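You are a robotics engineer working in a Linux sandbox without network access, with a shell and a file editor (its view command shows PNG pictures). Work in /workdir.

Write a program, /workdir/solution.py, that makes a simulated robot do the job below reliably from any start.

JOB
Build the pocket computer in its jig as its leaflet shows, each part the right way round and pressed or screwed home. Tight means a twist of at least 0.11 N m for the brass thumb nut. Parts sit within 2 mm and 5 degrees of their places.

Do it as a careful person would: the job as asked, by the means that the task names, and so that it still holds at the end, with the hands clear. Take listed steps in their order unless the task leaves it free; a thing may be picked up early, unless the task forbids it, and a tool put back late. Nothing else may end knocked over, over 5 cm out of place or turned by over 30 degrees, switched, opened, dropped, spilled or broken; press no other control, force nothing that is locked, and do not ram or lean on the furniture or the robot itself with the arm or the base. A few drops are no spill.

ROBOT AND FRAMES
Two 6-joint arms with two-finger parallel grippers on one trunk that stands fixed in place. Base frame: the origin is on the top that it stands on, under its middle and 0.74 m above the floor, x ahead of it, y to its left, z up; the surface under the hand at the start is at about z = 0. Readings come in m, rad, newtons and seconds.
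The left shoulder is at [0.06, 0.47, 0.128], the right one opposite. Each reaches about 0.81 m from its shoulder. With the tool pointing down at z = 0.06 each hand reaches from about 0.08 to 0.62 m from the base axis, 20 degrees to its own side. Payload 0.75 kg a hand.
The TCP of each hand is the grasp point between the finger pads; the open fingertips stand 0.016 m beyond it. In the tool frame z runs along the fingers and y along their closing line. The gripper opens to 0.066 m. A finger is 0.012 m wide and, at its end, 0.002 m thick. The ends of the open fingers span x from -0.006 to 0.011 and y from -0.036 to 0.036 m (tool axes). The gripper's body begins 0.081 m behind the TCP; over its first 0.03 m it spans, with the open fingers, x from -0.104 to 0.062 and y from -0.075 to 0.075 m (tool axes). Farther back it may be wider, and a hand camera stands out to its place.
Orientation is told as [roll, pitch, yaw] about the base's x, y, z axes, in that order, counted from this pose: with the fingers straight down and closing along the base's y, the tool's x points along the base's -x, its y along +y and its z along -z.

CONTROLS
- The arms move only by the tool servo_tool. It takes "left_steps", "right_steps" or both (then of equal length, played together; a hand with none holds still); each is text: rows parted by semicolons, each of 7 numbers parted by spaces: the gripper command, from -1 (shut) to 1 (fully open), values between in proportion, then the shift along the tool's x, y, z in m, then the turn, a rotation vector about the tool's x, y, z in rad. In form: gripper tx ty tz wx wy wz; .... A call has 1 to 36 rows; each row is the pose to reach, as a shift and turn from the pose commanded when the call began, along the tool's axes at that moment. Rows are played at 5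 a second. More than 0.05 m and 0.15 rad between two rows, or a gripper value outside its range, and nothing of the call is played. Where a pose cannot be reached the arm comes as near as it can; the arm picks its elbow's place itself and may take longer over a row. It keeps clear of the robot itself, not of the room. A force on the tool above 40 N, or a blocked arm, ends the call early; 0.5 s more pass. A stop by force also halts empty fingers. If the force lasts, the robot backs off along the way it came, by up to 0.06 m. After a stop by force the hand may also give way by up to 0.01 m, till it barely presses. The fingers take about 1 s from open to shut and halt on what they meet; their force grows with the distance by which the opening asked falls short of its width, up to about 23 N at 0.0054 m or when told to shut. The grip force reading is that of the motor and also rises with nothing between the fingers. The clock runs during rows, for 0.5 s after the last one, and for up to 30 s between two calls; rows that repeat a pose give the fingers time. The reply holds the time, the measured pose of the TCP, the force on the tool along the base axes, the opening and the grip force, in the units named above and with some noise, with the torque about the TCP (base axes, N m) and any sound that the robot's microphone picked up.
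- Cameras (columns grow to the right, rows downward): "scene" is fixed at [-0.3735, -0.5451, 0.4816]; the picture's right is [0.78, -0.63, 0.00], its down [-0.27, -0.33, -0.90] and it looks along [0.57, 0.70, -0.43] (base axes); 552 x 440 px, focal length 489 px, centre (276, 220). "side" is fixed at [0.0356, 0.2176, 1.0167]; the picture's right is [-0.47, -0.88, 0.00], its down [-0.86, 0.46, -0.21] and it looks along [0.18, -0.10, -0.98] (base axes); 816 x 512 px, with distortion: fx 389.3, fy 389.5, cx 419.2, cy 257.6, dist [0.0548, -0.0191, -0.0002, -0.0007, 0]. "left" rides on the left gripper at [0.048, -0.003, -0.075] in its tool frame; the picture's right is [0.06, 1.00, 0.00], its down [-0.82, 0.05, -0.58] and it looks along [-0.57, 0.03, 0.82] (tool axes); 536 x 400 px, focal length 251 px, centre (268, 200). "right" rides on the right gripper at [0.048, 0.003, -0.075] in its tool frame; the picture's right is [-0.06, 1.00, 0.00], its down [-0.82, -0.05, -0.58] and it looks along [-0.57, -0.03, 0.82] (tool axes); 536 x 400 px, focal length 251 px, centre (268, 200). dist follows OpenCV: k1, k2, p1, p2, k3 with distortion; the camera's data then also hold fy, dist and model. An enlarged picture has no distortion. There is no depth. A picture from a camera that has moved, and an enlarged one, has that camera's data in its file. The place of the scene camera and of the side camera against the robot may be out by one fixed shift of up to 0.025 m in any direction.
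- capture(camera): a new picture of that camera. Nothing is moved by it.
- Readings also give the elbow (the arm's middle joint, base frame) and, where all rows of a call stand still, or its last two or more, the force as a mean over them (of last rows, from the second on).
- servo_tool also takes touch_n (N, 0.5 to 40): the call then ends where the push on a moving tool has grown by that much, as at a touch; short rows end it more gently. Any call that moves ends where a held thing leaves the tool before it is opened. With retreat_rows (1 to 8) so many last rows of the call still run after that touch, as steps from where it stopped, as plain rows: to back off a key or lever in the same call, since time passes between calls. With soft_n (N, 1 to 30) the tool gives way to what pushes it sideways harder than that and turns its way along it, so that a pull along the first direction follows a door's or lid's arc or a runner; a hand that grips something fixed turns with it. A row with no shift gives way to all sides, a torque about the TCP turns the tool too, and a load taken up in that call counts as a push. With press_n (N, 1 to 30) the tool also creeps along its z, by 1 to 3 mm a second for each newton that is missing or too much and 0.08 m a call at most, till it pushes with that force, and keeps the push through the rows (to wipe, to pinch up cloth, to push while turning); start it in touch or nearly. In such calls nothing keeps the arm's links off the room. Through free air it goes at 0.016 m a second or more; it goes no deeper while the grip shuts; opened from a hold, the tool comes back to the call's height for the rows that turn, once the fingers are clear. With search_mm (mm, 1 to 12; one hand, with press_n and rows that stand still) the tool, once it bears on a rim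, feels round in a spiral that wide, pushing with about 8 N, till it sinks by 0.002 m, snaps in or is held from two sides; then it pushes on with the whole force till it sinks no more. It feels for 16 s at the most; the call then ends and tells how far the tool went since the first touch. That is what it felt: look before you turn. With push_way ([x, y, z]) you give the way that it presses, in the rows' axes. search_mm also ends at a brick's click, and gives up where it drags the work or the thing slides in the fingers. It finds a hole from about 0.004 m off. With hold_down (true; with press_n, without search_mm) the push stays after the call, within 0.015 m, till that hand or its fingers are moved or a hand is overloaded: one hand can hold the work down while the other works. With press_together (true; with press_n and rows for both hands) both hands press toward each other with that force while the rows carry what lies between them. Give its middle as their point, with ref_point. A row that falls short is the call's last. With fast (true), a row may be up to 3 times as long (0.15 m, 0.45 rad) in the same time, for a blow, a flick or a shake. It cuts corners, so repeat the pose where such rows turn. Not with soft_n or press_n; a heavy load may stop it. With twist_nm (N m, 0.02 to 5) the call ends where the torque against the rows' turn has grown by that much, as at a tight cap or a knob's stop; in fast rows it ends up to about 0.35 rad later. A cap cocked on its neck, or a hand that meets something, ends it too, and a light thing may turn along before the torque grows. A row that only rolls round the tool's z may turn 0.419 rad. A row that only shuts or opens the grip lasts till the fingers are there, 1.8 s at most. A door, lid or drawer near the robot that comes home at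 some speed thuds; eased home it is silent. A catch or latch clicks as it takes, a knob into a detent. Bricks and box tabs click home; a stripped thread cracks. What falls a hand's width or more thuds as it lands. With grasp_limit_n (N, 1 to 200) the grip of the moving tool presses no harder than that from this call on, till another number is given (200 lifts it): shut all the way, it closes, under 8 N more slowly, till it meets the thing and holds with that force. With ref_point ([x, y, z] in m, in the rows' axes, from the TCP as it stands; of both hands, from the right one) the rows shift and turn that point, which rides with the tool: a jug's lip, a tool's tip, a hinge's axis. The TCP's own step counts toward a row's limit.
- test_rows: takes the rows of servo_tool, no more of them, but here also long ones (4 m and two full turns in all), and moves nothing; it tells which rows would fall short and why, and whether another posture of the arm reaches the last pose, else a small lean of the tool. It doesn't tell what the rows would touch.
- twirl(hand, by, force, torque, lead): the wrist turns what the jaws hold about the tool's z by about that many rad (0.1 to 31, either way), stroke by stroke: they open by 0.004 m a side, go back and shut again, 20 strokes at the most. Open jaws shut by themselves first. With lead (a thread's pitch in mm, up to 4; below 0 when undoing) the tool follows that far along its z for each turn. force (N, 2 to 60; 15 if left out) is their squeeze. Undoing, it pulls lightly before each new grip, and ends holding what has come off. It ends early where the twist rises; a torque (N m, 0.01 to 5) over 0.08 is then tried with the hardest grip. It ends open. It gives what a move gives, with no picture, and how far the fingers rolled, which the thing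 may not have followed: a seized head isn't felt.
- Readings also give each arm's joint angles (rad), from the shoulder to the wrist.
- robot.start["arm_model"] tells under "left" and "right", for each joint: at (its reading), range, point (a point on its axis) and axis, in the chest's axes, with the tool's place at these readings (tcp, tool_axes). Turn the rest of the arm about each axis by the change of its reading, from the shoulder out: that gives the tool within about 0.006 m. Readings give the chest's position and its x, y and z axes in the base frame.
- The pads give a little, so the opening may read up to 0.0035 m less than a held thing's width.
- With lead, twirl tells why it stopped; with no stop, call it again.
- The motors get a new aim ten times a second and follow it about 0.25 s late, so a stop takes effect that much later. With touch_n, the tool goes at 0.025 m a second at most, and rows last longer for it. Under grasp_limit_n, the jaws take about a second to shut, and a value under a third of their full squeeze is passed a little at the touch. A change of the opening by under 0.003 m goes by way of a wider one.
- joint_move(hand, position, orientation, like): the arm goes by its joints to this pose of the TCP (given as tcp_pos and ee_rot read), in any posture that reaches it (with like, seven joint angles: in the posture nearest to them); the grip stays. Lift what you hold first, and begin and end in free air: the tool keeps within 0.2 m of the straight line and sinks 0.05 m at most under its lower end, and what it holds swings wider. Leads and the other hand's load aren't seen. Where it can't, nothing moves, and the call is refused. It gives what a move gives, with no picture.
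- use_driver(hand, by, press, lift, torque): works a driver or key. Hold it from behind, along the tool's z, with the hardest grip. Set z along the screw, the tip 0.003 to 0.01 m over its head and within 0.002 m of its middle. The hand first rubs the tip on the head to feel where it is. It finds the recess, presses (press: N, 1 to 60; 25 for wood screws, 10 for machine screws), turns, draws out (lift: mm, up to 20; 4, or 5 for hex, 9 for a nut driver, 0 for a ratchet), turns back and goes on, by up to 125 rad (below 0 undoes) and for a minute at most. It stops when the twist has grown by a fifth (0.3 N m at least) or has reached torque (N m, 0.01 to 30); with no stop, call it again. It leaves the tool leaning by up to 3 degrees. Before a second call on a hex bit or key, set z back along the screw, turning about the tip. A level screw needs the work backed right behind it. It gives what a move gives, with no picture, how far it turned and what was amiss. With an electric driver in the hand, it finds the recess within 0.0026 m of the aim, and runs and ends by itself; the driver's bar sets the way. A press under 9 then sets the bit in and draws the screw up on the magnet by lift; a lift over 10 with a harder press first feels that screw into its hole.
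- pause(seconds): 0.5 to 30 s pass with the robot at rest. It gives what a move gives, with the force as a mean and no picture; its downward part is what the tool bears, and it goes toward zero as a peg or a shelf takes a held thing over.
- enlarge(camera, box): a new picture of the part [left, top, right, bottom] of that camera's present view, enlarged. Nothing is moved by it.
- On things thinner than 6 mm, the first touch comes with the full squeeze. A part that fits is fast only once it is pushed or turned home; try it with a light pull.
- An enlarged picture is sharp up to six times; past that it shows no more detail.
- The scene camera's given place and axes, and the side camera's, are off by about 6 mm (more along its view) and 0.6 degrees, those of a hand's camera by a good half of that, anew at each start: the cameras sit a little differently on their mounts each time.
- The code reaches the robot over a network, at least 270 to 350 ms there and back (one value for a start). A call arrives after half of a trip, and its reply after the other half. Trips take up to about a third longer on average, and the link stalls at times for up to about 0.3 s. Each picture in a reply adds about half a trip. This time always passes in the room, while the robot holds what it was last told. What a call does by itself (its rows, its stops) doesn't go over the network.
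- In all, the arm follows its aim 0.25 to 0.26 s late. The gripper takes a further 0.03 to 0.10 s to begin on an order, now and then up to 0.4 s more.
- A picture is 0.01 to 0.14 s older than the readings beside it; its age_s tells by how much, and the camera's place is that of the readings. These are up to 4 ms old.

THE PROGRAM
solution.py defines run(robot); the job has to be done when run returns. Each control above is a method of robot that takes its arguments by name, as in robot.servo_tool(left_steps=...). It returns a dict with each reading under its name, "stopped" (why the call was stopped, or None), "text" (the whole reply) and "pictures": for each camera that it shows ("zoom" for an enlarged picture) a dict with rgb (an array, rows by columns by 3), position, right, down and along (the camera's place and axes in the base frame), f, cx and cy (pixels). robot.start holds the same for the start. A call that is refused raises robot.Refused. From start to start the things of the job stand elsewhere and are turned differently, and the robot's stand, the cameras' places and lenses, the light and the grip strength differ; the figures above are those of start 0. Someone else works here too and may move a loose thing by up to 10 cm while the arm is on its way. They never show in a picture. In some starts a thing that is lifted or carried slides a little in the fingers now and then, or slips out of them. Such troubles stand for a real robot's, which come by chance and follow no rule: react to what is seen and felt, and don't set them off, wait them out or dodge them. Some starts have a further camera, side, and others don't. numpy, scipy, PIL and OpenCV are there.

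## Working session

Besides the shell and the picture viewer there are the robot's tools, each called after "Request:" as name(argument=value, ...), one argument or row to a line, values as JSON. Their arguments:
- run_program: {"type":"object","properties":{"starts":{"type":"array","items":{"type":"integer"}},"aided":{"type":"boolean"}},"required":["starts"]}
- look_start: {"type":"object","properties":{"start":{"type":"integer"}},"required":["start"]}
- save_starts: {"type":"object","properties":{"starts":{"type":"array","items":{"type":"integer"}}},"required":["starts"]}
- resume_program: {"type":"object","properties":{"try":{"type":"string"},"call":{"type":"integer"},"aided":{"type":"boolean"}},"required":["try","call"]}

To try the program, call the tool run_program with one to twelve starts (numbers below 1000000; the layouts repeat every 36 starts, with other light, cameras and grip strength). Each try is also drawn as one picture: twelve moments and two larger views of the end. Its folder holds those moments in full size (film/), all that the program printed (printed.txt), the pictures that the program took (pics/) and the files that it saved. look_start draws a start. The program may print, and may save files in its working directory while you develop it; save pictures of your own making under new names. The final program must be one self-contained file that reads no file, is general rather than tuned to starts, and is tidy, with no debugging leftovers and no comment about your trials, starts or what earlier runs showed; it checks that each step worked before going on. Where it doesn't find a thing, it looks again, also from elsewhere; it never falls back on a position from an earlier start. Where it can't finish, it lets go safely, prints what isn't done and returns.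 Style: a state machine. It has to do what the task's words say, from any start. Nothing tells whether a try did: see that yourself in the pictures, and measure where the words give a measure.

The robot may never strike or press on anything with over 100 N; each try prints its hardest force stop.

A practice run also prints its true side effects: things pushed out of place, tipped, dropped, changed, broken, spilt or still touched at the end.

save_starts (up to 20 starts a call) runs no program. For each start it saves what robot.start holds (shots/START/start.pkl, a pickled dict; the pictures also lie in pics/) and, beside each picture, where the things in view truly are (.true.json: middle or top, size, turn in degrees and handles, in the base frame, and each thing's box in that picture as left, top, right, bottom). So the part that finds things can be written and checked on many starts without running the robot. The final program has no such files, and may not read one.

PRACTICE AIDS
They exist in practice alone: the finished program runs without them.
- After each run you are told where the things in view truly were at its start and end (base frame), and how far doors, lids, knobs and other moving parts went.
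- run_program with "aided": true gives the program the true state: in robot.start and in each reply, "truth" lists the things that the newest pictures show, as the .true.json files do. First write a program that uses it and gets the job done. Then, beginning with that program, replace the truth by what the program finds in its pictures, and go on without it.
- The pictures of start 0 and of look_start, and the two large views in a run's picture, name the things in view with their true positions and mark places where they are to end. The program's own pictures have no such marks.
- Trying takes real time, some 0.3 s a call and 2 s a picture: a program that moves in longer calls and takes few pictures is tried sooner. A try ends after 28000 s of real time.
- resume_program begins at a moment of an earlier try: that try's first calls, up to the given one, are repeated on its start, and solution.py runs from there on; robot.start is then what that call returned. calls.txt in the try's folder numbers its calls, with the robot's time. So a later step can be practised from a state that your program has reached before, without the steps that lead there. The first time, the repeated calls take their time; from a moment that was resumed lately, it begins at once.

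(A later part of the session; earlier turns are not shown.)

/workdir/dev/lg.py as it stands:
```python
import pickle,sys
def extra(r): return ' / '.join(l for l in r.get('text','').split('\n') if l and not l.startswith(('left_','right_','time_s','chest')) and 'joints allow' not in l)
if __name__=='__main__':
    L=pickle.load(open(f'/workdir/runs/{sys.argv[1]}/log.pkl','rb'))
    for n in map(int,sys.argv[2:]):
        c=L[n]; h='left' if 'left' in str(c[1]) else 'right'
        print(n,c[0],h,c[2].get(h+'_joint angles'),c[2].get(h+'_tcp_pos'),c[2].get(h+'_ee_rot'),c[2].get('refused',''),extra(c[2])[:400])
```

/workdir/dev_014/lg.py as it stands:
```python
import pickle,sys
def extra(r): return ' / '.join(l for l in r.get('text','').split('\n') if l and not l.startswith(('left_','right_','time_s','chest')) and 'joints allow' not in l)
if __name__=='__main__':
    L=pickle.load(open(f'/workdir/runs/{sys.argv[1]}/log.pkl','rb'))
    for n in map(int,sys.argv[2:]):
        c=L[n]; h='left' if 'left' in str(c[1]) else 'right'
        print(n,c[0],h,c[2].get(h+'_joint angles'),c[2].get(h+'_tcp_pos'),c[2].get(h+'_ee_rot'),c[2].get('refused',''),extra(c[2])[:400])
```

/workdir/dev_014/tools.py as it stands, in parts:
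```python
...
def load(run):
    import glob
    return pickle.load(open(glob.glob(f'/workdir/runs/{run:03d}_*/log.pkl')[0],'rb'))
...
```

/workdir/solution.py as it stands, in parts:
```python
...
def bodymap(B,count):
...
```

View /workdir/runs/015_start13/film.png

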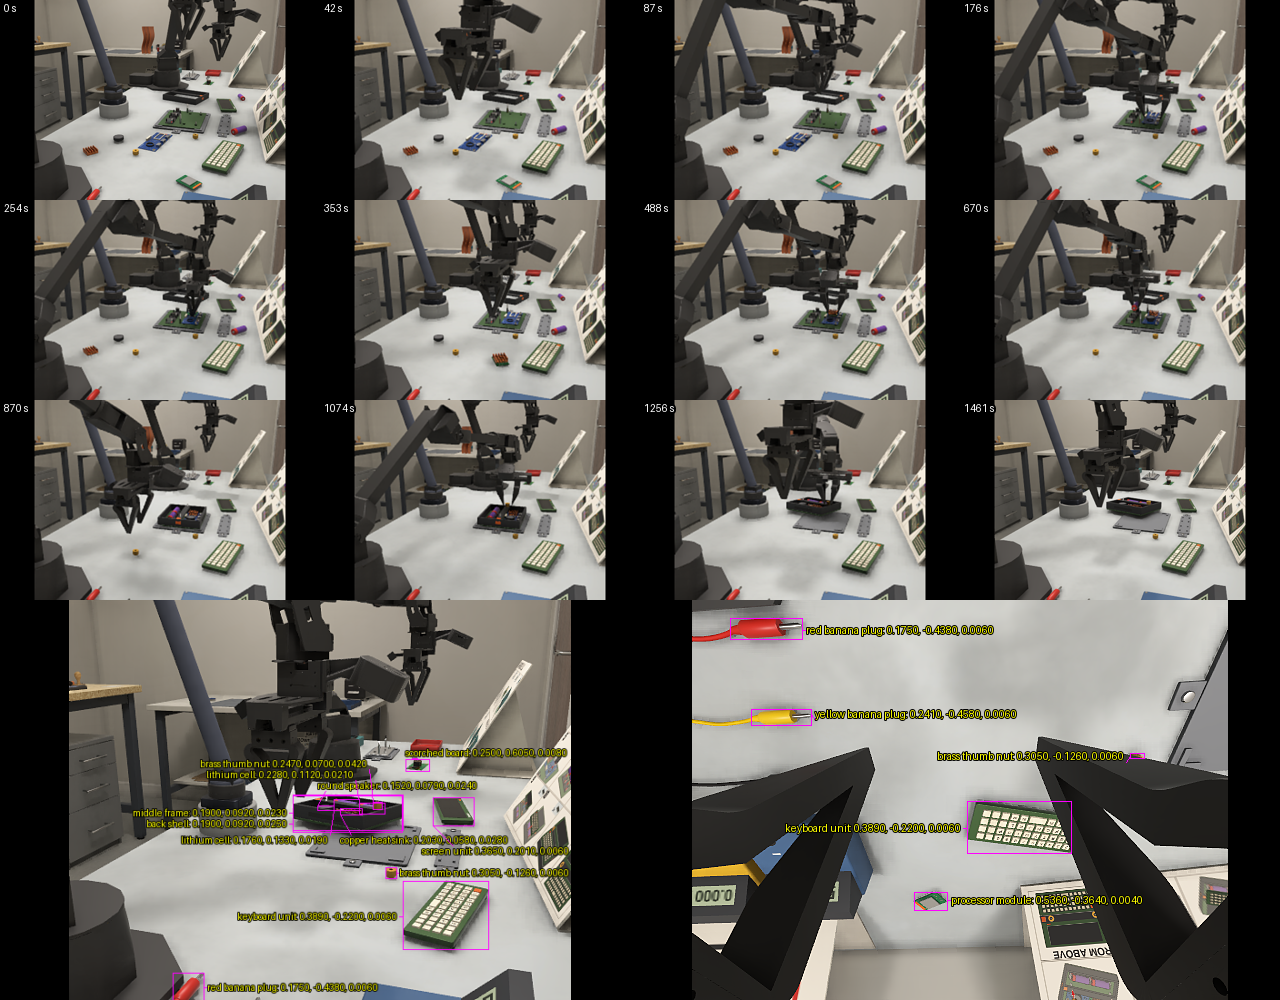

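```bash
cd /workdir; python dev/lg.py 015_start13 1 2 3 4 5 6 7| cut -c1-330; python - <<'E'
import pickle
for run in ('014_start13','014_start1','014_start2','014_start7'):
  L=pickle.load(open(f'/workdir/runs/{run}/log.pkl','rb')); last=None
  for n,c in enumerate(L):
    for t in c[2].get('truth') or []:
        if 'pocket computer leaflet' in t['name'] and (t['centre'],t['yaw'],t['tilt'])!=last: last=t['centre'],t['yaw'],t['tilt']; print(run,n,last,c[0],c[2].get('left_tcp_pos'),c[2].get('right_tcp_pos'))
E
grep "#3[45][0-9] " runs/014_start13/out.txt | cut -c1-150 | head -24
```

```text
1 servo_tool left [1.143, 0.405, 0.0, 1.593, 0.052, 1.127, -1.937] [0.2376, 0.0569, 0.0565] [0.033, -0.04, -3.058]  
2 capture left None None None  taken
3 pause right [0.424, -0.464, 0.0, 2.107, -0.012, 1.457, 0.396] [0.2677, -0.3788, 0.2021] [0.005, -0.045, 0.028]  
4 servo_tool left [1.143, 0.405, 0.0, 1.592, 0.054, 1.124, -1.937] [0.2375, 0.0562, 0.0567] [0.035, -0.04, -3.058]  
5 servo_tool left [1.145, 0.408, 0.0, 1.613, 0.073, 1.082, -3.053] [0.2345, 0.0534, 0.0499] [0.07, 0.03, 2.121]  left hand out of reach, approached as far as the arm can: row 9 (row 9: joint 6 at its end (1 is at the shoulder); short by 0.003 m and 0.157 rad)
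6 pause right [0.424, -0.464, 0.0, 2.107, -0.012, 1.457, 0.396] [0.2675, -0.379, 0.2019] [0.005, -0.045, 0.028]  
7 servo_tool left [1.147, 0.408, 0.0, 1.614, 0.072, 1.08, -3.054] [0.2345, 0.0534, 0.0498] [0.068, 0.031, 2.119]  
014_start13 0 ([0.566, -0.006, 0.133], -88.0, 0) start [0.3422, 0.0846, 0.2092] [0.2897, -0.2031, 0.284]
014_start13 219 ([0.572, -0.006, 0.133], -86.0, 0) servo_tool [0.2579, 0.3695, 0.2023] [0.5342, -0.3571, 0.0738]
014_start13 233 ([0.579, -0.013, 0.133], -83.0, 0) servo_tool [0.2579, 0.3695, 0.2023] [0.5423, -0.3591, 0.0809]
014_start13 244 ([0.577, -0.006, 0.133], -83.0, 0) servo_tool [0.2579, 0.3695, 0.2023] [0.2665, 0.0333, 0.078]
014_start1 0 ([0.567, -0.011, 0.133], -88.0, 0) start [0.2872, -0.0059, 0.2085] [0.2812, -0.2156, 0.3127]
014_start2 0 ([0.554, -0.045, 0.133], -88.0, 0) start [0.3468, 0.0635, 0.2087] [0.3789, -0.3516, 0.2532]
014_start7 3 ([0.565, 0.11, 0.133], -96.0, 0) servo_tool [0.2099, 0.0433, 0.2455] [0.2994, -0.3453, 0.2992]
#340 push 7 [-0.25  0.02  0.68  0.18 -0.29 -0.17] F[-2. -5.  8.] Mz 0.04 w26.4 
#341 held round speaker [0.74 s0.73 n66 l0.74 v1.00 f1.0] [0.72 s0.70 n67 l0.74 v1.00 f1.0] [ 0.02 -0.01  0.15  0.14  0.01 -0.  ]  o139
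#341 jig [0.00 s0.87 n304 l0.00 v0.00 f0.0] [ 0.    0.02 -0.24  0.01 -0.02  0.07]  o140
#341 misfit [-0.34  0.43  0.18  0.4  -0.34  0.09] 
#341 truth [(' speaker', [0.272, -0.03, 0.021], -98.0, 0)] 
#345 STATE State.INSPECT round speaker 
#346 jig [0.00 s0.87 n605 l0.00 v0.00 f0.0] [-0.12  0.13 -0.04  0.   -0.13 -0.02]  o141
#346 INSPECT round speaker [0.93 s0.93 n42 l0.92 v1.00 f1.0] [-0.46  0.61  0.21  0.04 -0.02 -0.  ] False  o142
#346 truth [(' speaker', [0.272, -0.03, 0.021], -98.0, 0)] 
#346 STATE State.NEXT_PART round speaker 
#346 STATE State.PLAN lithium cell 
#346 plan right 0 0.04 False [426.32 -42.76   2.93] [205.47  29.39  10.9 ] 
#348 jig [0.00 s0.92 n658 l0.00 v0.00 f0.0] [-0.34 -0.75  0.63  0.29 -0.17  0.1 ]  o143
#348 base back shell [0.00 s0.88 n562 l0.00 v0.00 f0.0] [ 0.   -0.04  0.   -0.   -0.    0.12]  o144
#348 STATE State.TAKE lithium cell 
#350 follow lithium cell [0.00 s0.00 n32 l0.42 v1.00 f0.0] [-0.09 -0.01  0.01  0.   -0.06 -0.02]  o145
#350 SETBACK the lithium cell is not where it was 
#350 STATE State.RECOVER lithium cell 
#354 STATE State.FIND lithium cell 
#356 discover lithium cell [0.90 s0.92 n26 l0.88 v1.00 f1.0] [411.51 -52.14   0.4 ]  o146
#356 STATE State.PLAN lithium cell 
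#356 plan right 0 0.00 False [411.51 -52.14   0.4 ] [205.37  29.32  10.9 ] 
#358 jig [0.00 s0.90 n634 l0.00 v0.00 f0.0] [-0.3  -0.76  0.4   0.29 -0.18  0.05]  o147
#358 base back shell [0.00 s0.85 n560 l0.00 v0.00 f0.0] [-0.   -0.06  0.   -0.   -0.    0.07]  o148
```

```bash
cd /workdir/dev; cat > b1.py <<'E'
from tools import *
from job import *
import re,collections
M=pickle.load(open('/workdir/runs/015_start13/bodymap.pkl','rb'))
print(collections.Counter(re.sub(r'-?\d+(\.\d+)?','#',t)[:150] for Q,t in M).most_common(8))
for Q,t in M[:6]: print(t)
E
python b1.py
```

```text
[('every row is in reach', 122), ("right hand would fall short: row # (row #: the arm would meet the robot's body; short by # m and # rad; no clear posture reaches the last pose from he", 56), ("right hand would fall short: row #, # (row #: the arm would meet the robot's body; short by # m and # rad; no clear posture reaches the last pose from", 55), ("right hand would fall short: row #, #, # (row #: the arm would meet the robot's body; short by # m and # rad; no clear posture reaches the last pose f", 52), ("right hand would fall short: row #, #, #, # (row #: the arm would meet the robot's body; short by # m and # rad; no clear posture reaches the last pos", 31), ("right hand would fall short: row #, #, #, #, # (row #: the arm would meet the robot's body; short by # m and # rad; no clear posture reaches the last ", 26), ('right hand would fall short: row #, #, #, #, #, # (row #: joint # at its end (# is at the shoulder); short by # m and # rad; no clear posture reaches ', 20), ('right hand would fall short: row #, #, #, #, # (row #: joint # at its end (# is at the shoulder); short by # m and # rad; no clear posture reaches the', 9)]
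every row is in reach
right hand would fall short: row 9, 10, 11, 12 (row 9: the arm would meet the robot's body; short by 0.012 m and 0.0 rad; no clear posture reaches the last pose from here)
right hand would fall short: row 10, 11, 12 (row 10: the arm would meet the robot's body; short by 0.016 m and 0.0 rad; no clear posture reaches the last pose from here)
right hand would fall short: row 11, 12 (row 11: the arm would meet the robot's body; short by 0.003 m and 0.0 rad; no clear posture reaches the last pose from here; it does with the tool turned by [-0.209, -0.471, -0.017] rad about the base axes)
every row is in reach
every row is in reach
```

```bash
cd /workdir; ls; ls dev; wc -l dev/*.py; cat solution.py; cat resume.txt
```

```text
__pycache__
dev
dev_014
ds
mont.py
ovm.py
pics
resume.txt
runs
shots
show.sh
solution.py
start0
tab.py
__pycache__
arm.py
b1.py
ba.py
base.py
bench.py
d0.py
d1.py
d2.py
d3.py
d4.py
d5.py
d6.py
ds.py
e1.py
e2.py
ed.py
finder.py
g1.py
geom.py
handling.py
harness.py
job.py
kin.py
lg.py
models.py
old
parts.py
planner.py
plot.py
pm.py
rec.py
s1.py
s2.py
s3.py
s4.py
s5.py
s6.py
seeing.py
solids.py
tools.py
tr.py
vision.py
   261 dev/arm.py
     6 dev/b1.py
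    33 dev/ba.py
    23 dev/base.py
   203 dev/bench.py
    19 dev/d0.py
     7 dev/d1.py
    34 dev/d2.py
    21 dev/d3.py
     5 dev/d4.py
    16 dev/d5.py
    33 dev/d6.py
    26 dev/ds.py
    22 dev/e1.py
     8 dev/e2.py
     8 dev/ed.py
   119 dev/finder.py
    11 dev/g1.py
    73 dev/geom.py
   339 dev/handling.py
    71 dev/harness.py
   191 dev/job.py
    25 dev/kin.py
     7 dev/lg.py
   120 dev/models.py
    84 dev/parts.py
   124 dev/planner.py
    19 dev/plot.py
    36 dev/pm.py
    39 dev/rec.py
    18 dev/s1.py
    18 dev/s2.py
     6 dev/s3.py
    14 dev/s4.py
    14 dev/s5.py
     7 dev/s6.py
   155 dev/seeing.py
   118 dev/solids.py
    63 dev/tools.py
     7 dev/tr.py
   172 dev/vision.py
  2575 total
import sys; sys.path.insert(0,'/workdir/dev')
from harness import *
def bodymap(B,count):
    rng=np.random.default_rng(1); out=[]
    a=B.arms[1]; B.arm=a; B.travel(a,a.solve(upright(0.22,-0.3,0.16))); c=a.commanded()
    while len(out)<count:
        r=rng.uniform(.10,.18); az=rng.uniform(20,110)*DEG; p=a.chain.points[0,:2]+r*np.array([math.cos(az),math.sin(az)])
        h=Hold(0,rng.uniform(0,360),28,rng.choice([0,0,10,-10,20,-20,30,-30]),FINGERTIP)
        tool=flat_pose(*p,rng.choice([0,.005,.07]))@h.tool; q=a.solve(tool)
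        if q is None or abs(q[5])>2.8: continue
        up=a.solve(flat_pose(.06*math.cos(az),.06*math.sin(az),.02)@tool)
        if up is None or abs(up[5])>2.9: continue
        Q=list(np.linspace(a.posture,up,9)[1:])+list(np.linspace(up,q,5)[1:])
        rows=';'.join(' '.join(f'{v:.5f}' for v in (1,*pose_step(inv(c)@a.chain.forward(k)[0]))) for k in Q)
        try: t=H.robot.robot.test_rows(right_steps=rows)['text']
        except H.robot.Refused as e: t='refused '+str(e)
        out.append((Q,t))
    pickle.dump(out,open('bodymap.pkl','wb'))
class X(Job):
    def watch_work(self):
        r=super().watch_work(); truth(self.part.name); return r
    def inspect(self):
        try: super().inspect()
        finally: truth(self.part.name)
    def on_finish(self):
        super().on_finish(); bodymap(self,400); return State.DONE
    def screw(self):
        a=self.arm; self.part.place=self.seat_of(self.part); first=self.part is self.parts[7]
        def roll(t,tag):
            try: a.roll(t)
            except Setback as e:
                note('stop',e); a.set_opening(.025); a.commanded(); return False
            note(tag,t,'lag',1e3*(t-a.clockwise*a.posture[5]),a); truth(self.part.name); return True
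        if not first:
            for k in range(9):
                self.regrip(5)
                if not all(roll(t,f'light{k}') for t in (0,STROKE)): break
        for f in ((8,12,16,200) if first else (200,)):
            self.regrip(f)
            for t in ((.01,.02,.03,.04,.06,.1,.2,.4,.8) if first else (.01,.02,.03,.04,.05,.06,.08,.1,.13,.16,.2,.25,.3,.4,.5,.7,1,1.5,2,3)):
                if not roll(t-STROKE,f'tight{f}'): break
def run(robot): play(robot,X)
/workdir/runs/014_start13/ck/635.pkl
```

```bash
cd /workdir/dev; cat geom.py solids.py vision.py
```

```text
import math

import cv2
import numpy as np
from scipy.spatial.transform import Rotation

# ---------------------------------------------------------------------------- geometry

MM = 1e-3
DEG = math.pi / 180
UP = np.array([0.0, 0.0, 1.0])
TOOL_DOWN = np.diag([-1.0, 1.0, -1.0])
inv = np.linalg.inv
norm = np.linalg.norm


def turn(vector):
    return cv2.Rodrigues(np.asarray(vector, float))[0]


def turn_vector(rotation):
    return Rotation.from_matrix(rotation).as_rotvec()


def pose(rotation=None, position=(0, 0, 0)):
    result = np.eye(4)
    if rotation is not None:
        result[:3, :3] = rotation
    result[:3, 3] = position
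    return result


def flat_pose(x, y, z=0.0, yaw=0.0):
    return pose(turn((0, 0, yaw)), (x, y, z))


def step_pose(step):
    """The pose for a shift and a rotation vector."""
    return pose(turn(step[3:]), step[:3])


def pose_step(transform):
    return np.r_[transform[:3, 3], turn_vector(transform[:3, :3])]


def offset(target, place):
    """The step from a target to a place, in mm and degrees."""
    return pose_step(inv(target) @ place) / np.repeat([MM, DEG], 3)


def apply(transform, points):
    return np.asarray(points, float) @ transform[:3, :3].T + transform[:3, 3]


def yaw_of(transform):
    return math.atan2(transform[1, 0], transform[0, 0])


def wrap(angle):
    return (angle + math.pi) % (2 * math.pi) - math.pi


def adjoint(transform):
    """Carries a small step from the frame `transform` into the frame it is given in."""
    rotation, position = transform[:3, :3], transform[:3, 3]
    result = np.kron(np.eye(2), rotation)
    result[:3, 3:] = np.cross(position, rotation.T).T
    return result


def spread(shift_mm, turn_deg):
    """Covariance of a small step; each argument is one number or one for each axis."""
    return np.diag(np.r_[np.ones(3) * shift_mm * MM, np.ones(3) * turn_deg * DEG] ** 2)
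from geom import *

# ---------------------------------------------------------------------------- solids

COLOURS = {
    "table": (180, 180, 180), "jig": (108, 107, 112), "black": (58, 56, 57), "glass": (30, 27, 27),
    "finger": (38, 37, 35), "green": (72, 100, 58), "pcb": (58, 122, 80), "blue": (48, 68, 128),
    "orange": (230, 115, 55), "red": (195, 50, 42), "purple": (115, 60, 160), "brass": (200, 150, 55),
    "copper": (200, 115, 60), "metal": (175, 170, 165), "cream": (220, 208, 180), "grille": (76, 73, 75),
    "paper": (215, 208, 195), "bore": (95, 68, 25),
}


class Solid:
    """A convex prism or frustum, given in mm. Edges of a plain solid are not used for fitting."""

    def __init__(self, lower, upper, colour, plain=False):
        self.material, self.colour, self.plain = colour, np.array(COLOURS[colour], float), plain
        lower, upper = np.array(lower, float) * MM, np.array(upper, float) * MM
        self.corners = np.vstack([lower, upper])
        lower_next, upper_next = np.roll(lower, -1, 0), np.roll(upper, -1, 0)
        sides = np.cross(upper_next - lower, upper - lower_next)
        caps = [np.cross(ring, np.roll(ring, -1, 0)).sum(0) for ring in (lower, upper)]
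        normals, anchors = np.vstack([sides, caps]), np.vstack([lower, lower[0], upper[0]])
        normals /= norm(normals, axis=1, keepdims=True)
        normals *= np.sign(((anchors - self.corners.mean(0)) * normals).sum(1))[:, None]
        self.normals, self.offsets = normals, (normals * anchors).sum(1)
        count = len(lower)
        sides = normals[:count]
        self.edges = np.stack([
            np.vstack([lower, upper, lower]), np.vstack([lower_next, upper_next, upper]), np.vstack([sides] * 3),
            np.vstack([np.tile(normals[-2], (count, 1)), np.tile(normals[-1], (count, 1)), np.roll(sides, 1, 0)]),
        ], 1)

    def moved(self, place, plain):
        return Solid(*np.split(apply(place, self.corners) / MM, 2), self.material, self.plain or plain)


def prism(outline, z0, z1, colour, plain=False):
    return Solid([(x, y, z0) for x, y in outline], [(x, y, z1) for x, y in outline], colour, plain)


def box(x, y, length, width, z0, z1, colour, radius=0.0, plain=False):
    angles = np.arange(4) * 30 * DEG if radius else [0.0]
    outline = [(x + sx * (length / 2 - radius) + radius * math.cos(a + k * 90 * DEG),
                y + sy * (width / 2 - radius) + radius * math.sin(a + k * 90 * DEG))
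               for k, (sx, sy) in enumerate([(1, 1), (-1, 1), (-1, -1), (1, -1)]) for a in angles]
    return prism(outline, z0, z1, colour, plain)


def circle(diameter):
    angles = np.arange(32) * math.pi / 16
    return np.c_[np.cos(angles), np.sin(angles)] * diameter / 2


def disc(x, y, diameter, z0, z1, colour, plain=False):
    return prism(circle(diameter) + (x, y), z0, z1, colour, plain)


def rod(x0, x1, z, diameter, colour):
    return Solid(*[[(x, a, z + b) for a, b in circle(diameter)] for x in (x0, x1)], colour)


class Shape:
    """Solids that move together."""

    def __init__(self, solids):
        self.solids = solids
        shown = [(index, solid) for index, solid in enumerate(solids) if not solid.plain]
        self.edges = np.concatenate([solid.edges for _, solid in shown])
        self.edge_owner = np.concatenate([[index] * len(solid.edges) for index, solid in shown])
        corners = np.vstack([solid.corners for solid in solids])
        self.low, self.high = corners.min(0), corners.max(0)
        self.middle = (self.low + self.high) / 2
        self.corners = np.array([(x, y, z) for x in (self.low[0], self.high[0])
                                 for y in (self.low[1], self.high[1]) for z in (self.low[2], self.high[2])])

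    def distance(self, points, enough=0.02):
        """About the least distance of points from the shape, up to `enough`."""
        points = points[(np.maximum(self.low - points, points - self.high) < enough).all(1)]
        if not len(points):
            return enough
        return min(enough, *((points @ solid.normals.T - solid.offsets).max(1).min() for solid in self.solids))


def rays_towards(corners, rays, among):
    """Those of the rays that may hit a body with these corners."""
    if corners[:, 2].max() < 0.005:
        return among[:0]
    if corners[:, 2].min() < 0.005:
        return among
    flat = corners[:, :2] / corners[:, 2:]
    (x0, y0), (x1, y1), (x, y) = flat.min(0), flat.max(0), rays[among, :2].T
    return among[(x > x0) & (x < x1) & (y > y0) & (y < y1)]


def cast(bodies, rays):
    """First hit of rays (x, y, 1) from a camera on bodies [(shape, pose in the camera's frame)].

    Gives its depth, the index of the body, that of the solid, and the shaded colour."""
    depth, body_hit, solid_hit = np.full(len(rays), np.inf), np.full(len(rays), -1), np.full(len(rays), -1)
    colour = np.tile(np.array(COLOURS["table"], float), (len(rays), 1))
    for body, (shape, place) in enumerate(bodies):
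        among = rays_towards(apply(place, shape.corners), rays, np.arange(len(rays)))
        origin, directions = inv(place)[:3, 3], rays @ place[:3, :3]
        for index, solid in enumerate(shape.solids if len(among) else ()):
            near = rays_towards(apply(place, solid.corners), rays, among)
            if not len(near):
                continue
            slope = directions[near] @ solid.normals.T + 1e-12
            reach = (solid.offsets - solid.normals @ origin) / slope
            entries = np.where(slope < 0, reach, -np.inf)
            entry, face = entries.max(1), entries.argmax(1)
            hit = (entry < np.where(slope > 0, reach, np.inf).min(1)) & (entry > 0) & (entry < depth[near])
            near = near[hit]
            depth[near], body_hit[near], solid_hit[near] = entry[hit], body, index
            colour[near] = solid.colour * (0.62 + 0.38 * solid.normals[face[hit], 2:])
    return depth, body_hit, solid_hit, colour
from solids import *

# ---------------------------------------------------------------------------- pictures and model fitting

OPPONENT = np.array([[0.333, 0.333, 0.333], [0.8, -0.8, 0.0], [0.4, 0.4, -0.8]], np.float32)


def sample(image, points):
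    """Interpolated image values at points [..., (column, row)]."""
    grid = points.reshape(len(points), -1, 2).astype(np.float32)
    values = cv2.remap(image, grid[..., 0], grid[..., 1], cv2.INTER_LINEAR, borderMode=cv2.BORDER_REPLICATE)
    return values.reshape(*points.shape[:-1], -1)


def table_colour(rgb):
    """The colour of the bench top, which is the commonest light grey in a picture."""
    pixels = cv2.resize(rgb, None, fx=0.25, fy=0.25, interpolation=cv2.INTER_AREA).reshape(-1, 3).astype(float)
    grey = pixels[(np.ptp(pixels, axis=1) < 0.25 * pixels.max(1))
                  & (pixels.mean(1) > 0.7 * np.percentile(pixels.mean(1), 85))]
    return np.median(grey if len(grey) > 50 else pixels, 0)


class View:
    """A picture, balanced so that the bench top has a standard grey."""

    def __init__(self, picture, white):
        self.rgb = picture["rgb"].astype(np.float32) * (np.array(COLOURS["table"]) / white).astype(np.float32)
        self.image = self.rgb @ OPPONENT.T
        self.f, self.centre = picture["f"], np.array([picture["cx"], picture["cy"]]) - 0.5
        self.size = np.array(self.rgb.shape[1::-1])

    def project(self, points):
        return points[..., :2] / np.maximum(points[..., 2:], 0.005) * self.f + self.centre

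    def rays(self, pixels):
        return np.c_[(pixels - self.centre) / self.f, np.ones(len(pixels))]

    def shows(self, pixels, margin=3):
        return ((pixels > margin) & (pixels < self.size - 1 - margin)).all(-1)


class Outline:
    """Points on those edges of a shape that a view should show, each with its expected contrast."""

    def __init__(self, view, shape, place, others, spacing=4.0, most=900):
        self.view = view
        start, end, face_a, face_b = shape.edges.transpose(1, 0, 2)
        sight = inv(place)[:3, 3] - start
        front_a, front_b = (face_a * sight).sum(1) > 0, (face_b * sight).sum(1) > 0
        crease = (face_a * face_b).sum(1) < 0.8
        length = norm(view.project(apply(place, start)) - view.project(apply(place, end)), axis=1)
        length = np.minimum(length, 1500) * ((front_a != front_b) | (front_a & crease))
        total = np.r_[0, np.cumsum(length)]
        along = np.arange(spacing / 2, total[-1], spacing)
        edge = np.searchsorted(total, along, "right") - 1
        points = start[edge] + (end - start)[edge] * ((along - total[edge]) / length[edge])[:, None]
        seen = apply(place, points)
        keep = np.flatnonzero(view.shows(view.project(seen)) & (seen[:, 2] > 0.02))
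        keep = keep[np.unique(np.linspace(0, len(keep) - 1, min(len(keep), 2 * most)).astype(int))]
        edge, points, seen = edge[keep], points[keep], seen[keep]
        pixels = view.project(seen)
        tangent = view.project(apply(place, points + 0.01 * (end - start)[edge])) - pixels
        normals = tangent[:, ::-1] * (1, -1) / (norm(tangent, axis=1, keepdims=True) + 1e-12)
        rays = view.rays(np.vstack([pixels + k * normals for k in (-0.3, 0.3, -2.0, 2.0)]))
        depth, body, solid, colour = (a.reshape(4, len(points), *a.shape[1:])
                                      for a in cast([(shape, place)] + others, rays))
        own = (body[:2] == 0) & (solid[:2] == shape.edge_owner[edge])
        open_sight = own.any(0) & (own | (depth[:2] > seen[:, 2] - 1.2 * MM)).all(0)
        contrast = (colour[1] - colour[0]) @ OPPONENT.T
        strength = norm(contrast, axis=1)
        uncrowded = (norm(colour[2:] - colour[:2], axis=2) < 0.35 * strength + 6).all(0)
        keep = open_sight & uncrowded & (strength > 12)
        self.points, self.normals, self.edge = points[keep], normals[keep], edge[keep]
        self.contrast = contrast[keep] / strength[keep, None]
        self.strength = strength[keep]

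    def jacobian(self, place):
        """Pixels that each point moves along its normal for a small step of the shape."""
        seen = apply(place, self.points)
        gradient = np.c_[self.normals, -(self.normals * seen[:, :2]).sum(1) / seen[:, 2]] * self.view.f / seen[:, 2:]
        gradient = gradient @ place[:3, :3]
        return np.c_[gradient, np.cross(self.points, gradient)]

    def responses(self, place, reach):
        """How well the picture shows each edge at every half pixel up to `reach` pixels off, from 0 to 1."""
        offsets = np.arange(-2 * reach - 2, 2 * reach + 3) / 2
        pixels = self.view.project(apply(place, self.points))[:, None] + self.normals[:, None] * offsets[:, None]
        tangent = (self.normals[:, ::-1] * (1, -1))[:, None]
        profile = sum(sample(self.view.image, pixels + k * tangent) for k in (-1, 0, 1)) / 3
        change = profile[:, 4:] + profile[:, 3:-1] - profile[:, 1:-3] - profile[:, :-4]
        size = norm(change, axis=2)
        match = np.maximum((change * self.contrast[:, None]).sum(2), 0) ** 2 / (size + 1e-6)
        return match / (match + 8 + 0.25 * self.strength[:, None])

    def offsets(self, place, reach):
        """Offset to the likeliest edge for each point, in pixels, and the trust in it."""
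        response = self.responses(place, reach + 1)
        left, middle, right = response[:, :-2], response[:, 1:-1], response[:, 2:]
        where = (np.arange(middle.shape[1]) - middle.shape[1] // 2) / 2
        peaks = middle * ((middle >= left) & (middle > right))
        best = np.arange(len(peaks)), (peaks * np.exp(-(where / reach) ** 2)).argmax(1)
        bend = np.minimum(left[best] - 2 * middle[best] + right[best], -1e-6)
        fine = np.clip((left[best] - right[best]) / (4 * bend), -0.25, 0.25)
        return where[best[1]] + fine, np.clip(peaks[best] * 2.5 - 0.4, 0, 1)


class Fit:
    """A fitted pose, its covariance, the share of the edges that were found there, and their number."""

    def __init__(self, place, covariance, support, count):
        self.place, self.covariance, self.support, self.count = place, covariance, support, count
        self.score, self.facing = 0.0, 0.0


def search(view, shape, place, covariance, others):
    """The pose within the given uncertainty at which the most edges show."""
    random = np.random.default_rng(0)
    root = np.linalg.cholesky(covariance + 1e-14 * np.eye(6))
    best, width = np.zeros(6), 1.0
    for _ in range(4):
        current = place @ step_pose(root @ best)
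        outline = Outline(view, shape, current, others, 3.0, 350)
        if len(outline.points) < 12:
            break
        jacobian = outline.jacobian(current) @ root
        scatter = np.sqrt((jacobian ** 2).sum(1).mean()) * width
        reach = int(min(3 * scatter + 3, 70))
        response = outline.responses(current, reach).astype(np.float32)
        rows = np.arange(len(response))
        seeds, local = np.zeros((1, 6)), width
        for _ in range(4):
            blur = max(scatter * local / width * 0.25, 0.5)
            smooth = cv2.dilate(response, np.ones((1, 2 * int(blur) + 1), np.uint8))
            smooth = cv2.GaussianBlur(smooth, (6 * int(blur + 1) * 2 + 1, 1), 2 * blur)
            trials = seeds[random.integers(len(seeds), size=1200)] + random.normal(size=(1200, 6)) * local
            trials[:len(seeds)] = seeds
            columns = np.clip(np.rint(2 * (trials @ jacobian.T + reach)).astype(int), 0, 4 * reach)
            scores = smooth[rows, columns].mean(1) - 0.002 * ((trials + best) ** 2).sum(1)
            seeds, local = trials[np.argsort(-scores)[:20]], local * 0.45
        best, width = best + seeds[0], width * 0.55
        if scatter < 4:
            break
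    return place @ step_pose(root @ best)


def refine(views, shape, start, prior, covariance, others):
    """Least-squares fit of a shape's edges in views taken from one place, held by a prior pose."""
    place, prior_weight = start, inv(covariance)
    normal, support, count = prior_weight, 0.0, 0
    for reach, tolerance in ((4, 2.0), (3, 1.0), (2, 0.6)):
        outlines = [o for o in (Outline(view, shape, place, others) for view in views) if len(o.points) > 3]
        if not outlines:
            break
        scales = [math.sqrt(o.view.f / views[0].f) for o in outlines]
        found = [o.offsets(place, math.ceil(reach * scale)) for o, scale in zip(outlines, scales)]
        offset = np.concatenate([f[0] / scale for f, scale in zip(found, scales)])
        trust = np.concatenate([f[1] for f in found])
        jacobian = np.vstack([o.jacobian(place) / scale for o, scale in zip(outlines, scales)])
        away, step = pose_step(inv(prior) @ place), np.zeros(6)
        for _ in range(8):
            miss = offset - jacobian @ step
            weight = trust / (1 + (miss / tolerance) ** 2) ** 2
            normal = jacobian.T @ (jacobian * weight[:, None]) + prior_weight
            step = np.linalg.solve(normal, jacobian.T @ (weight * offset) - prior_weight @ away)
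        place = place @ step_pose(step)
        support, count = float(np.mean((trust > 0.2) & (abs(miss) < 0.9))), len(miss)
    return Fit(place, inv(normal), support, count)


def fit(views, shape, prior, covariance, others=()):
    others = list(others)
    return refine(views, shape, search(views[0], shape, prior, covariance, others), prior, covariance, others)
```

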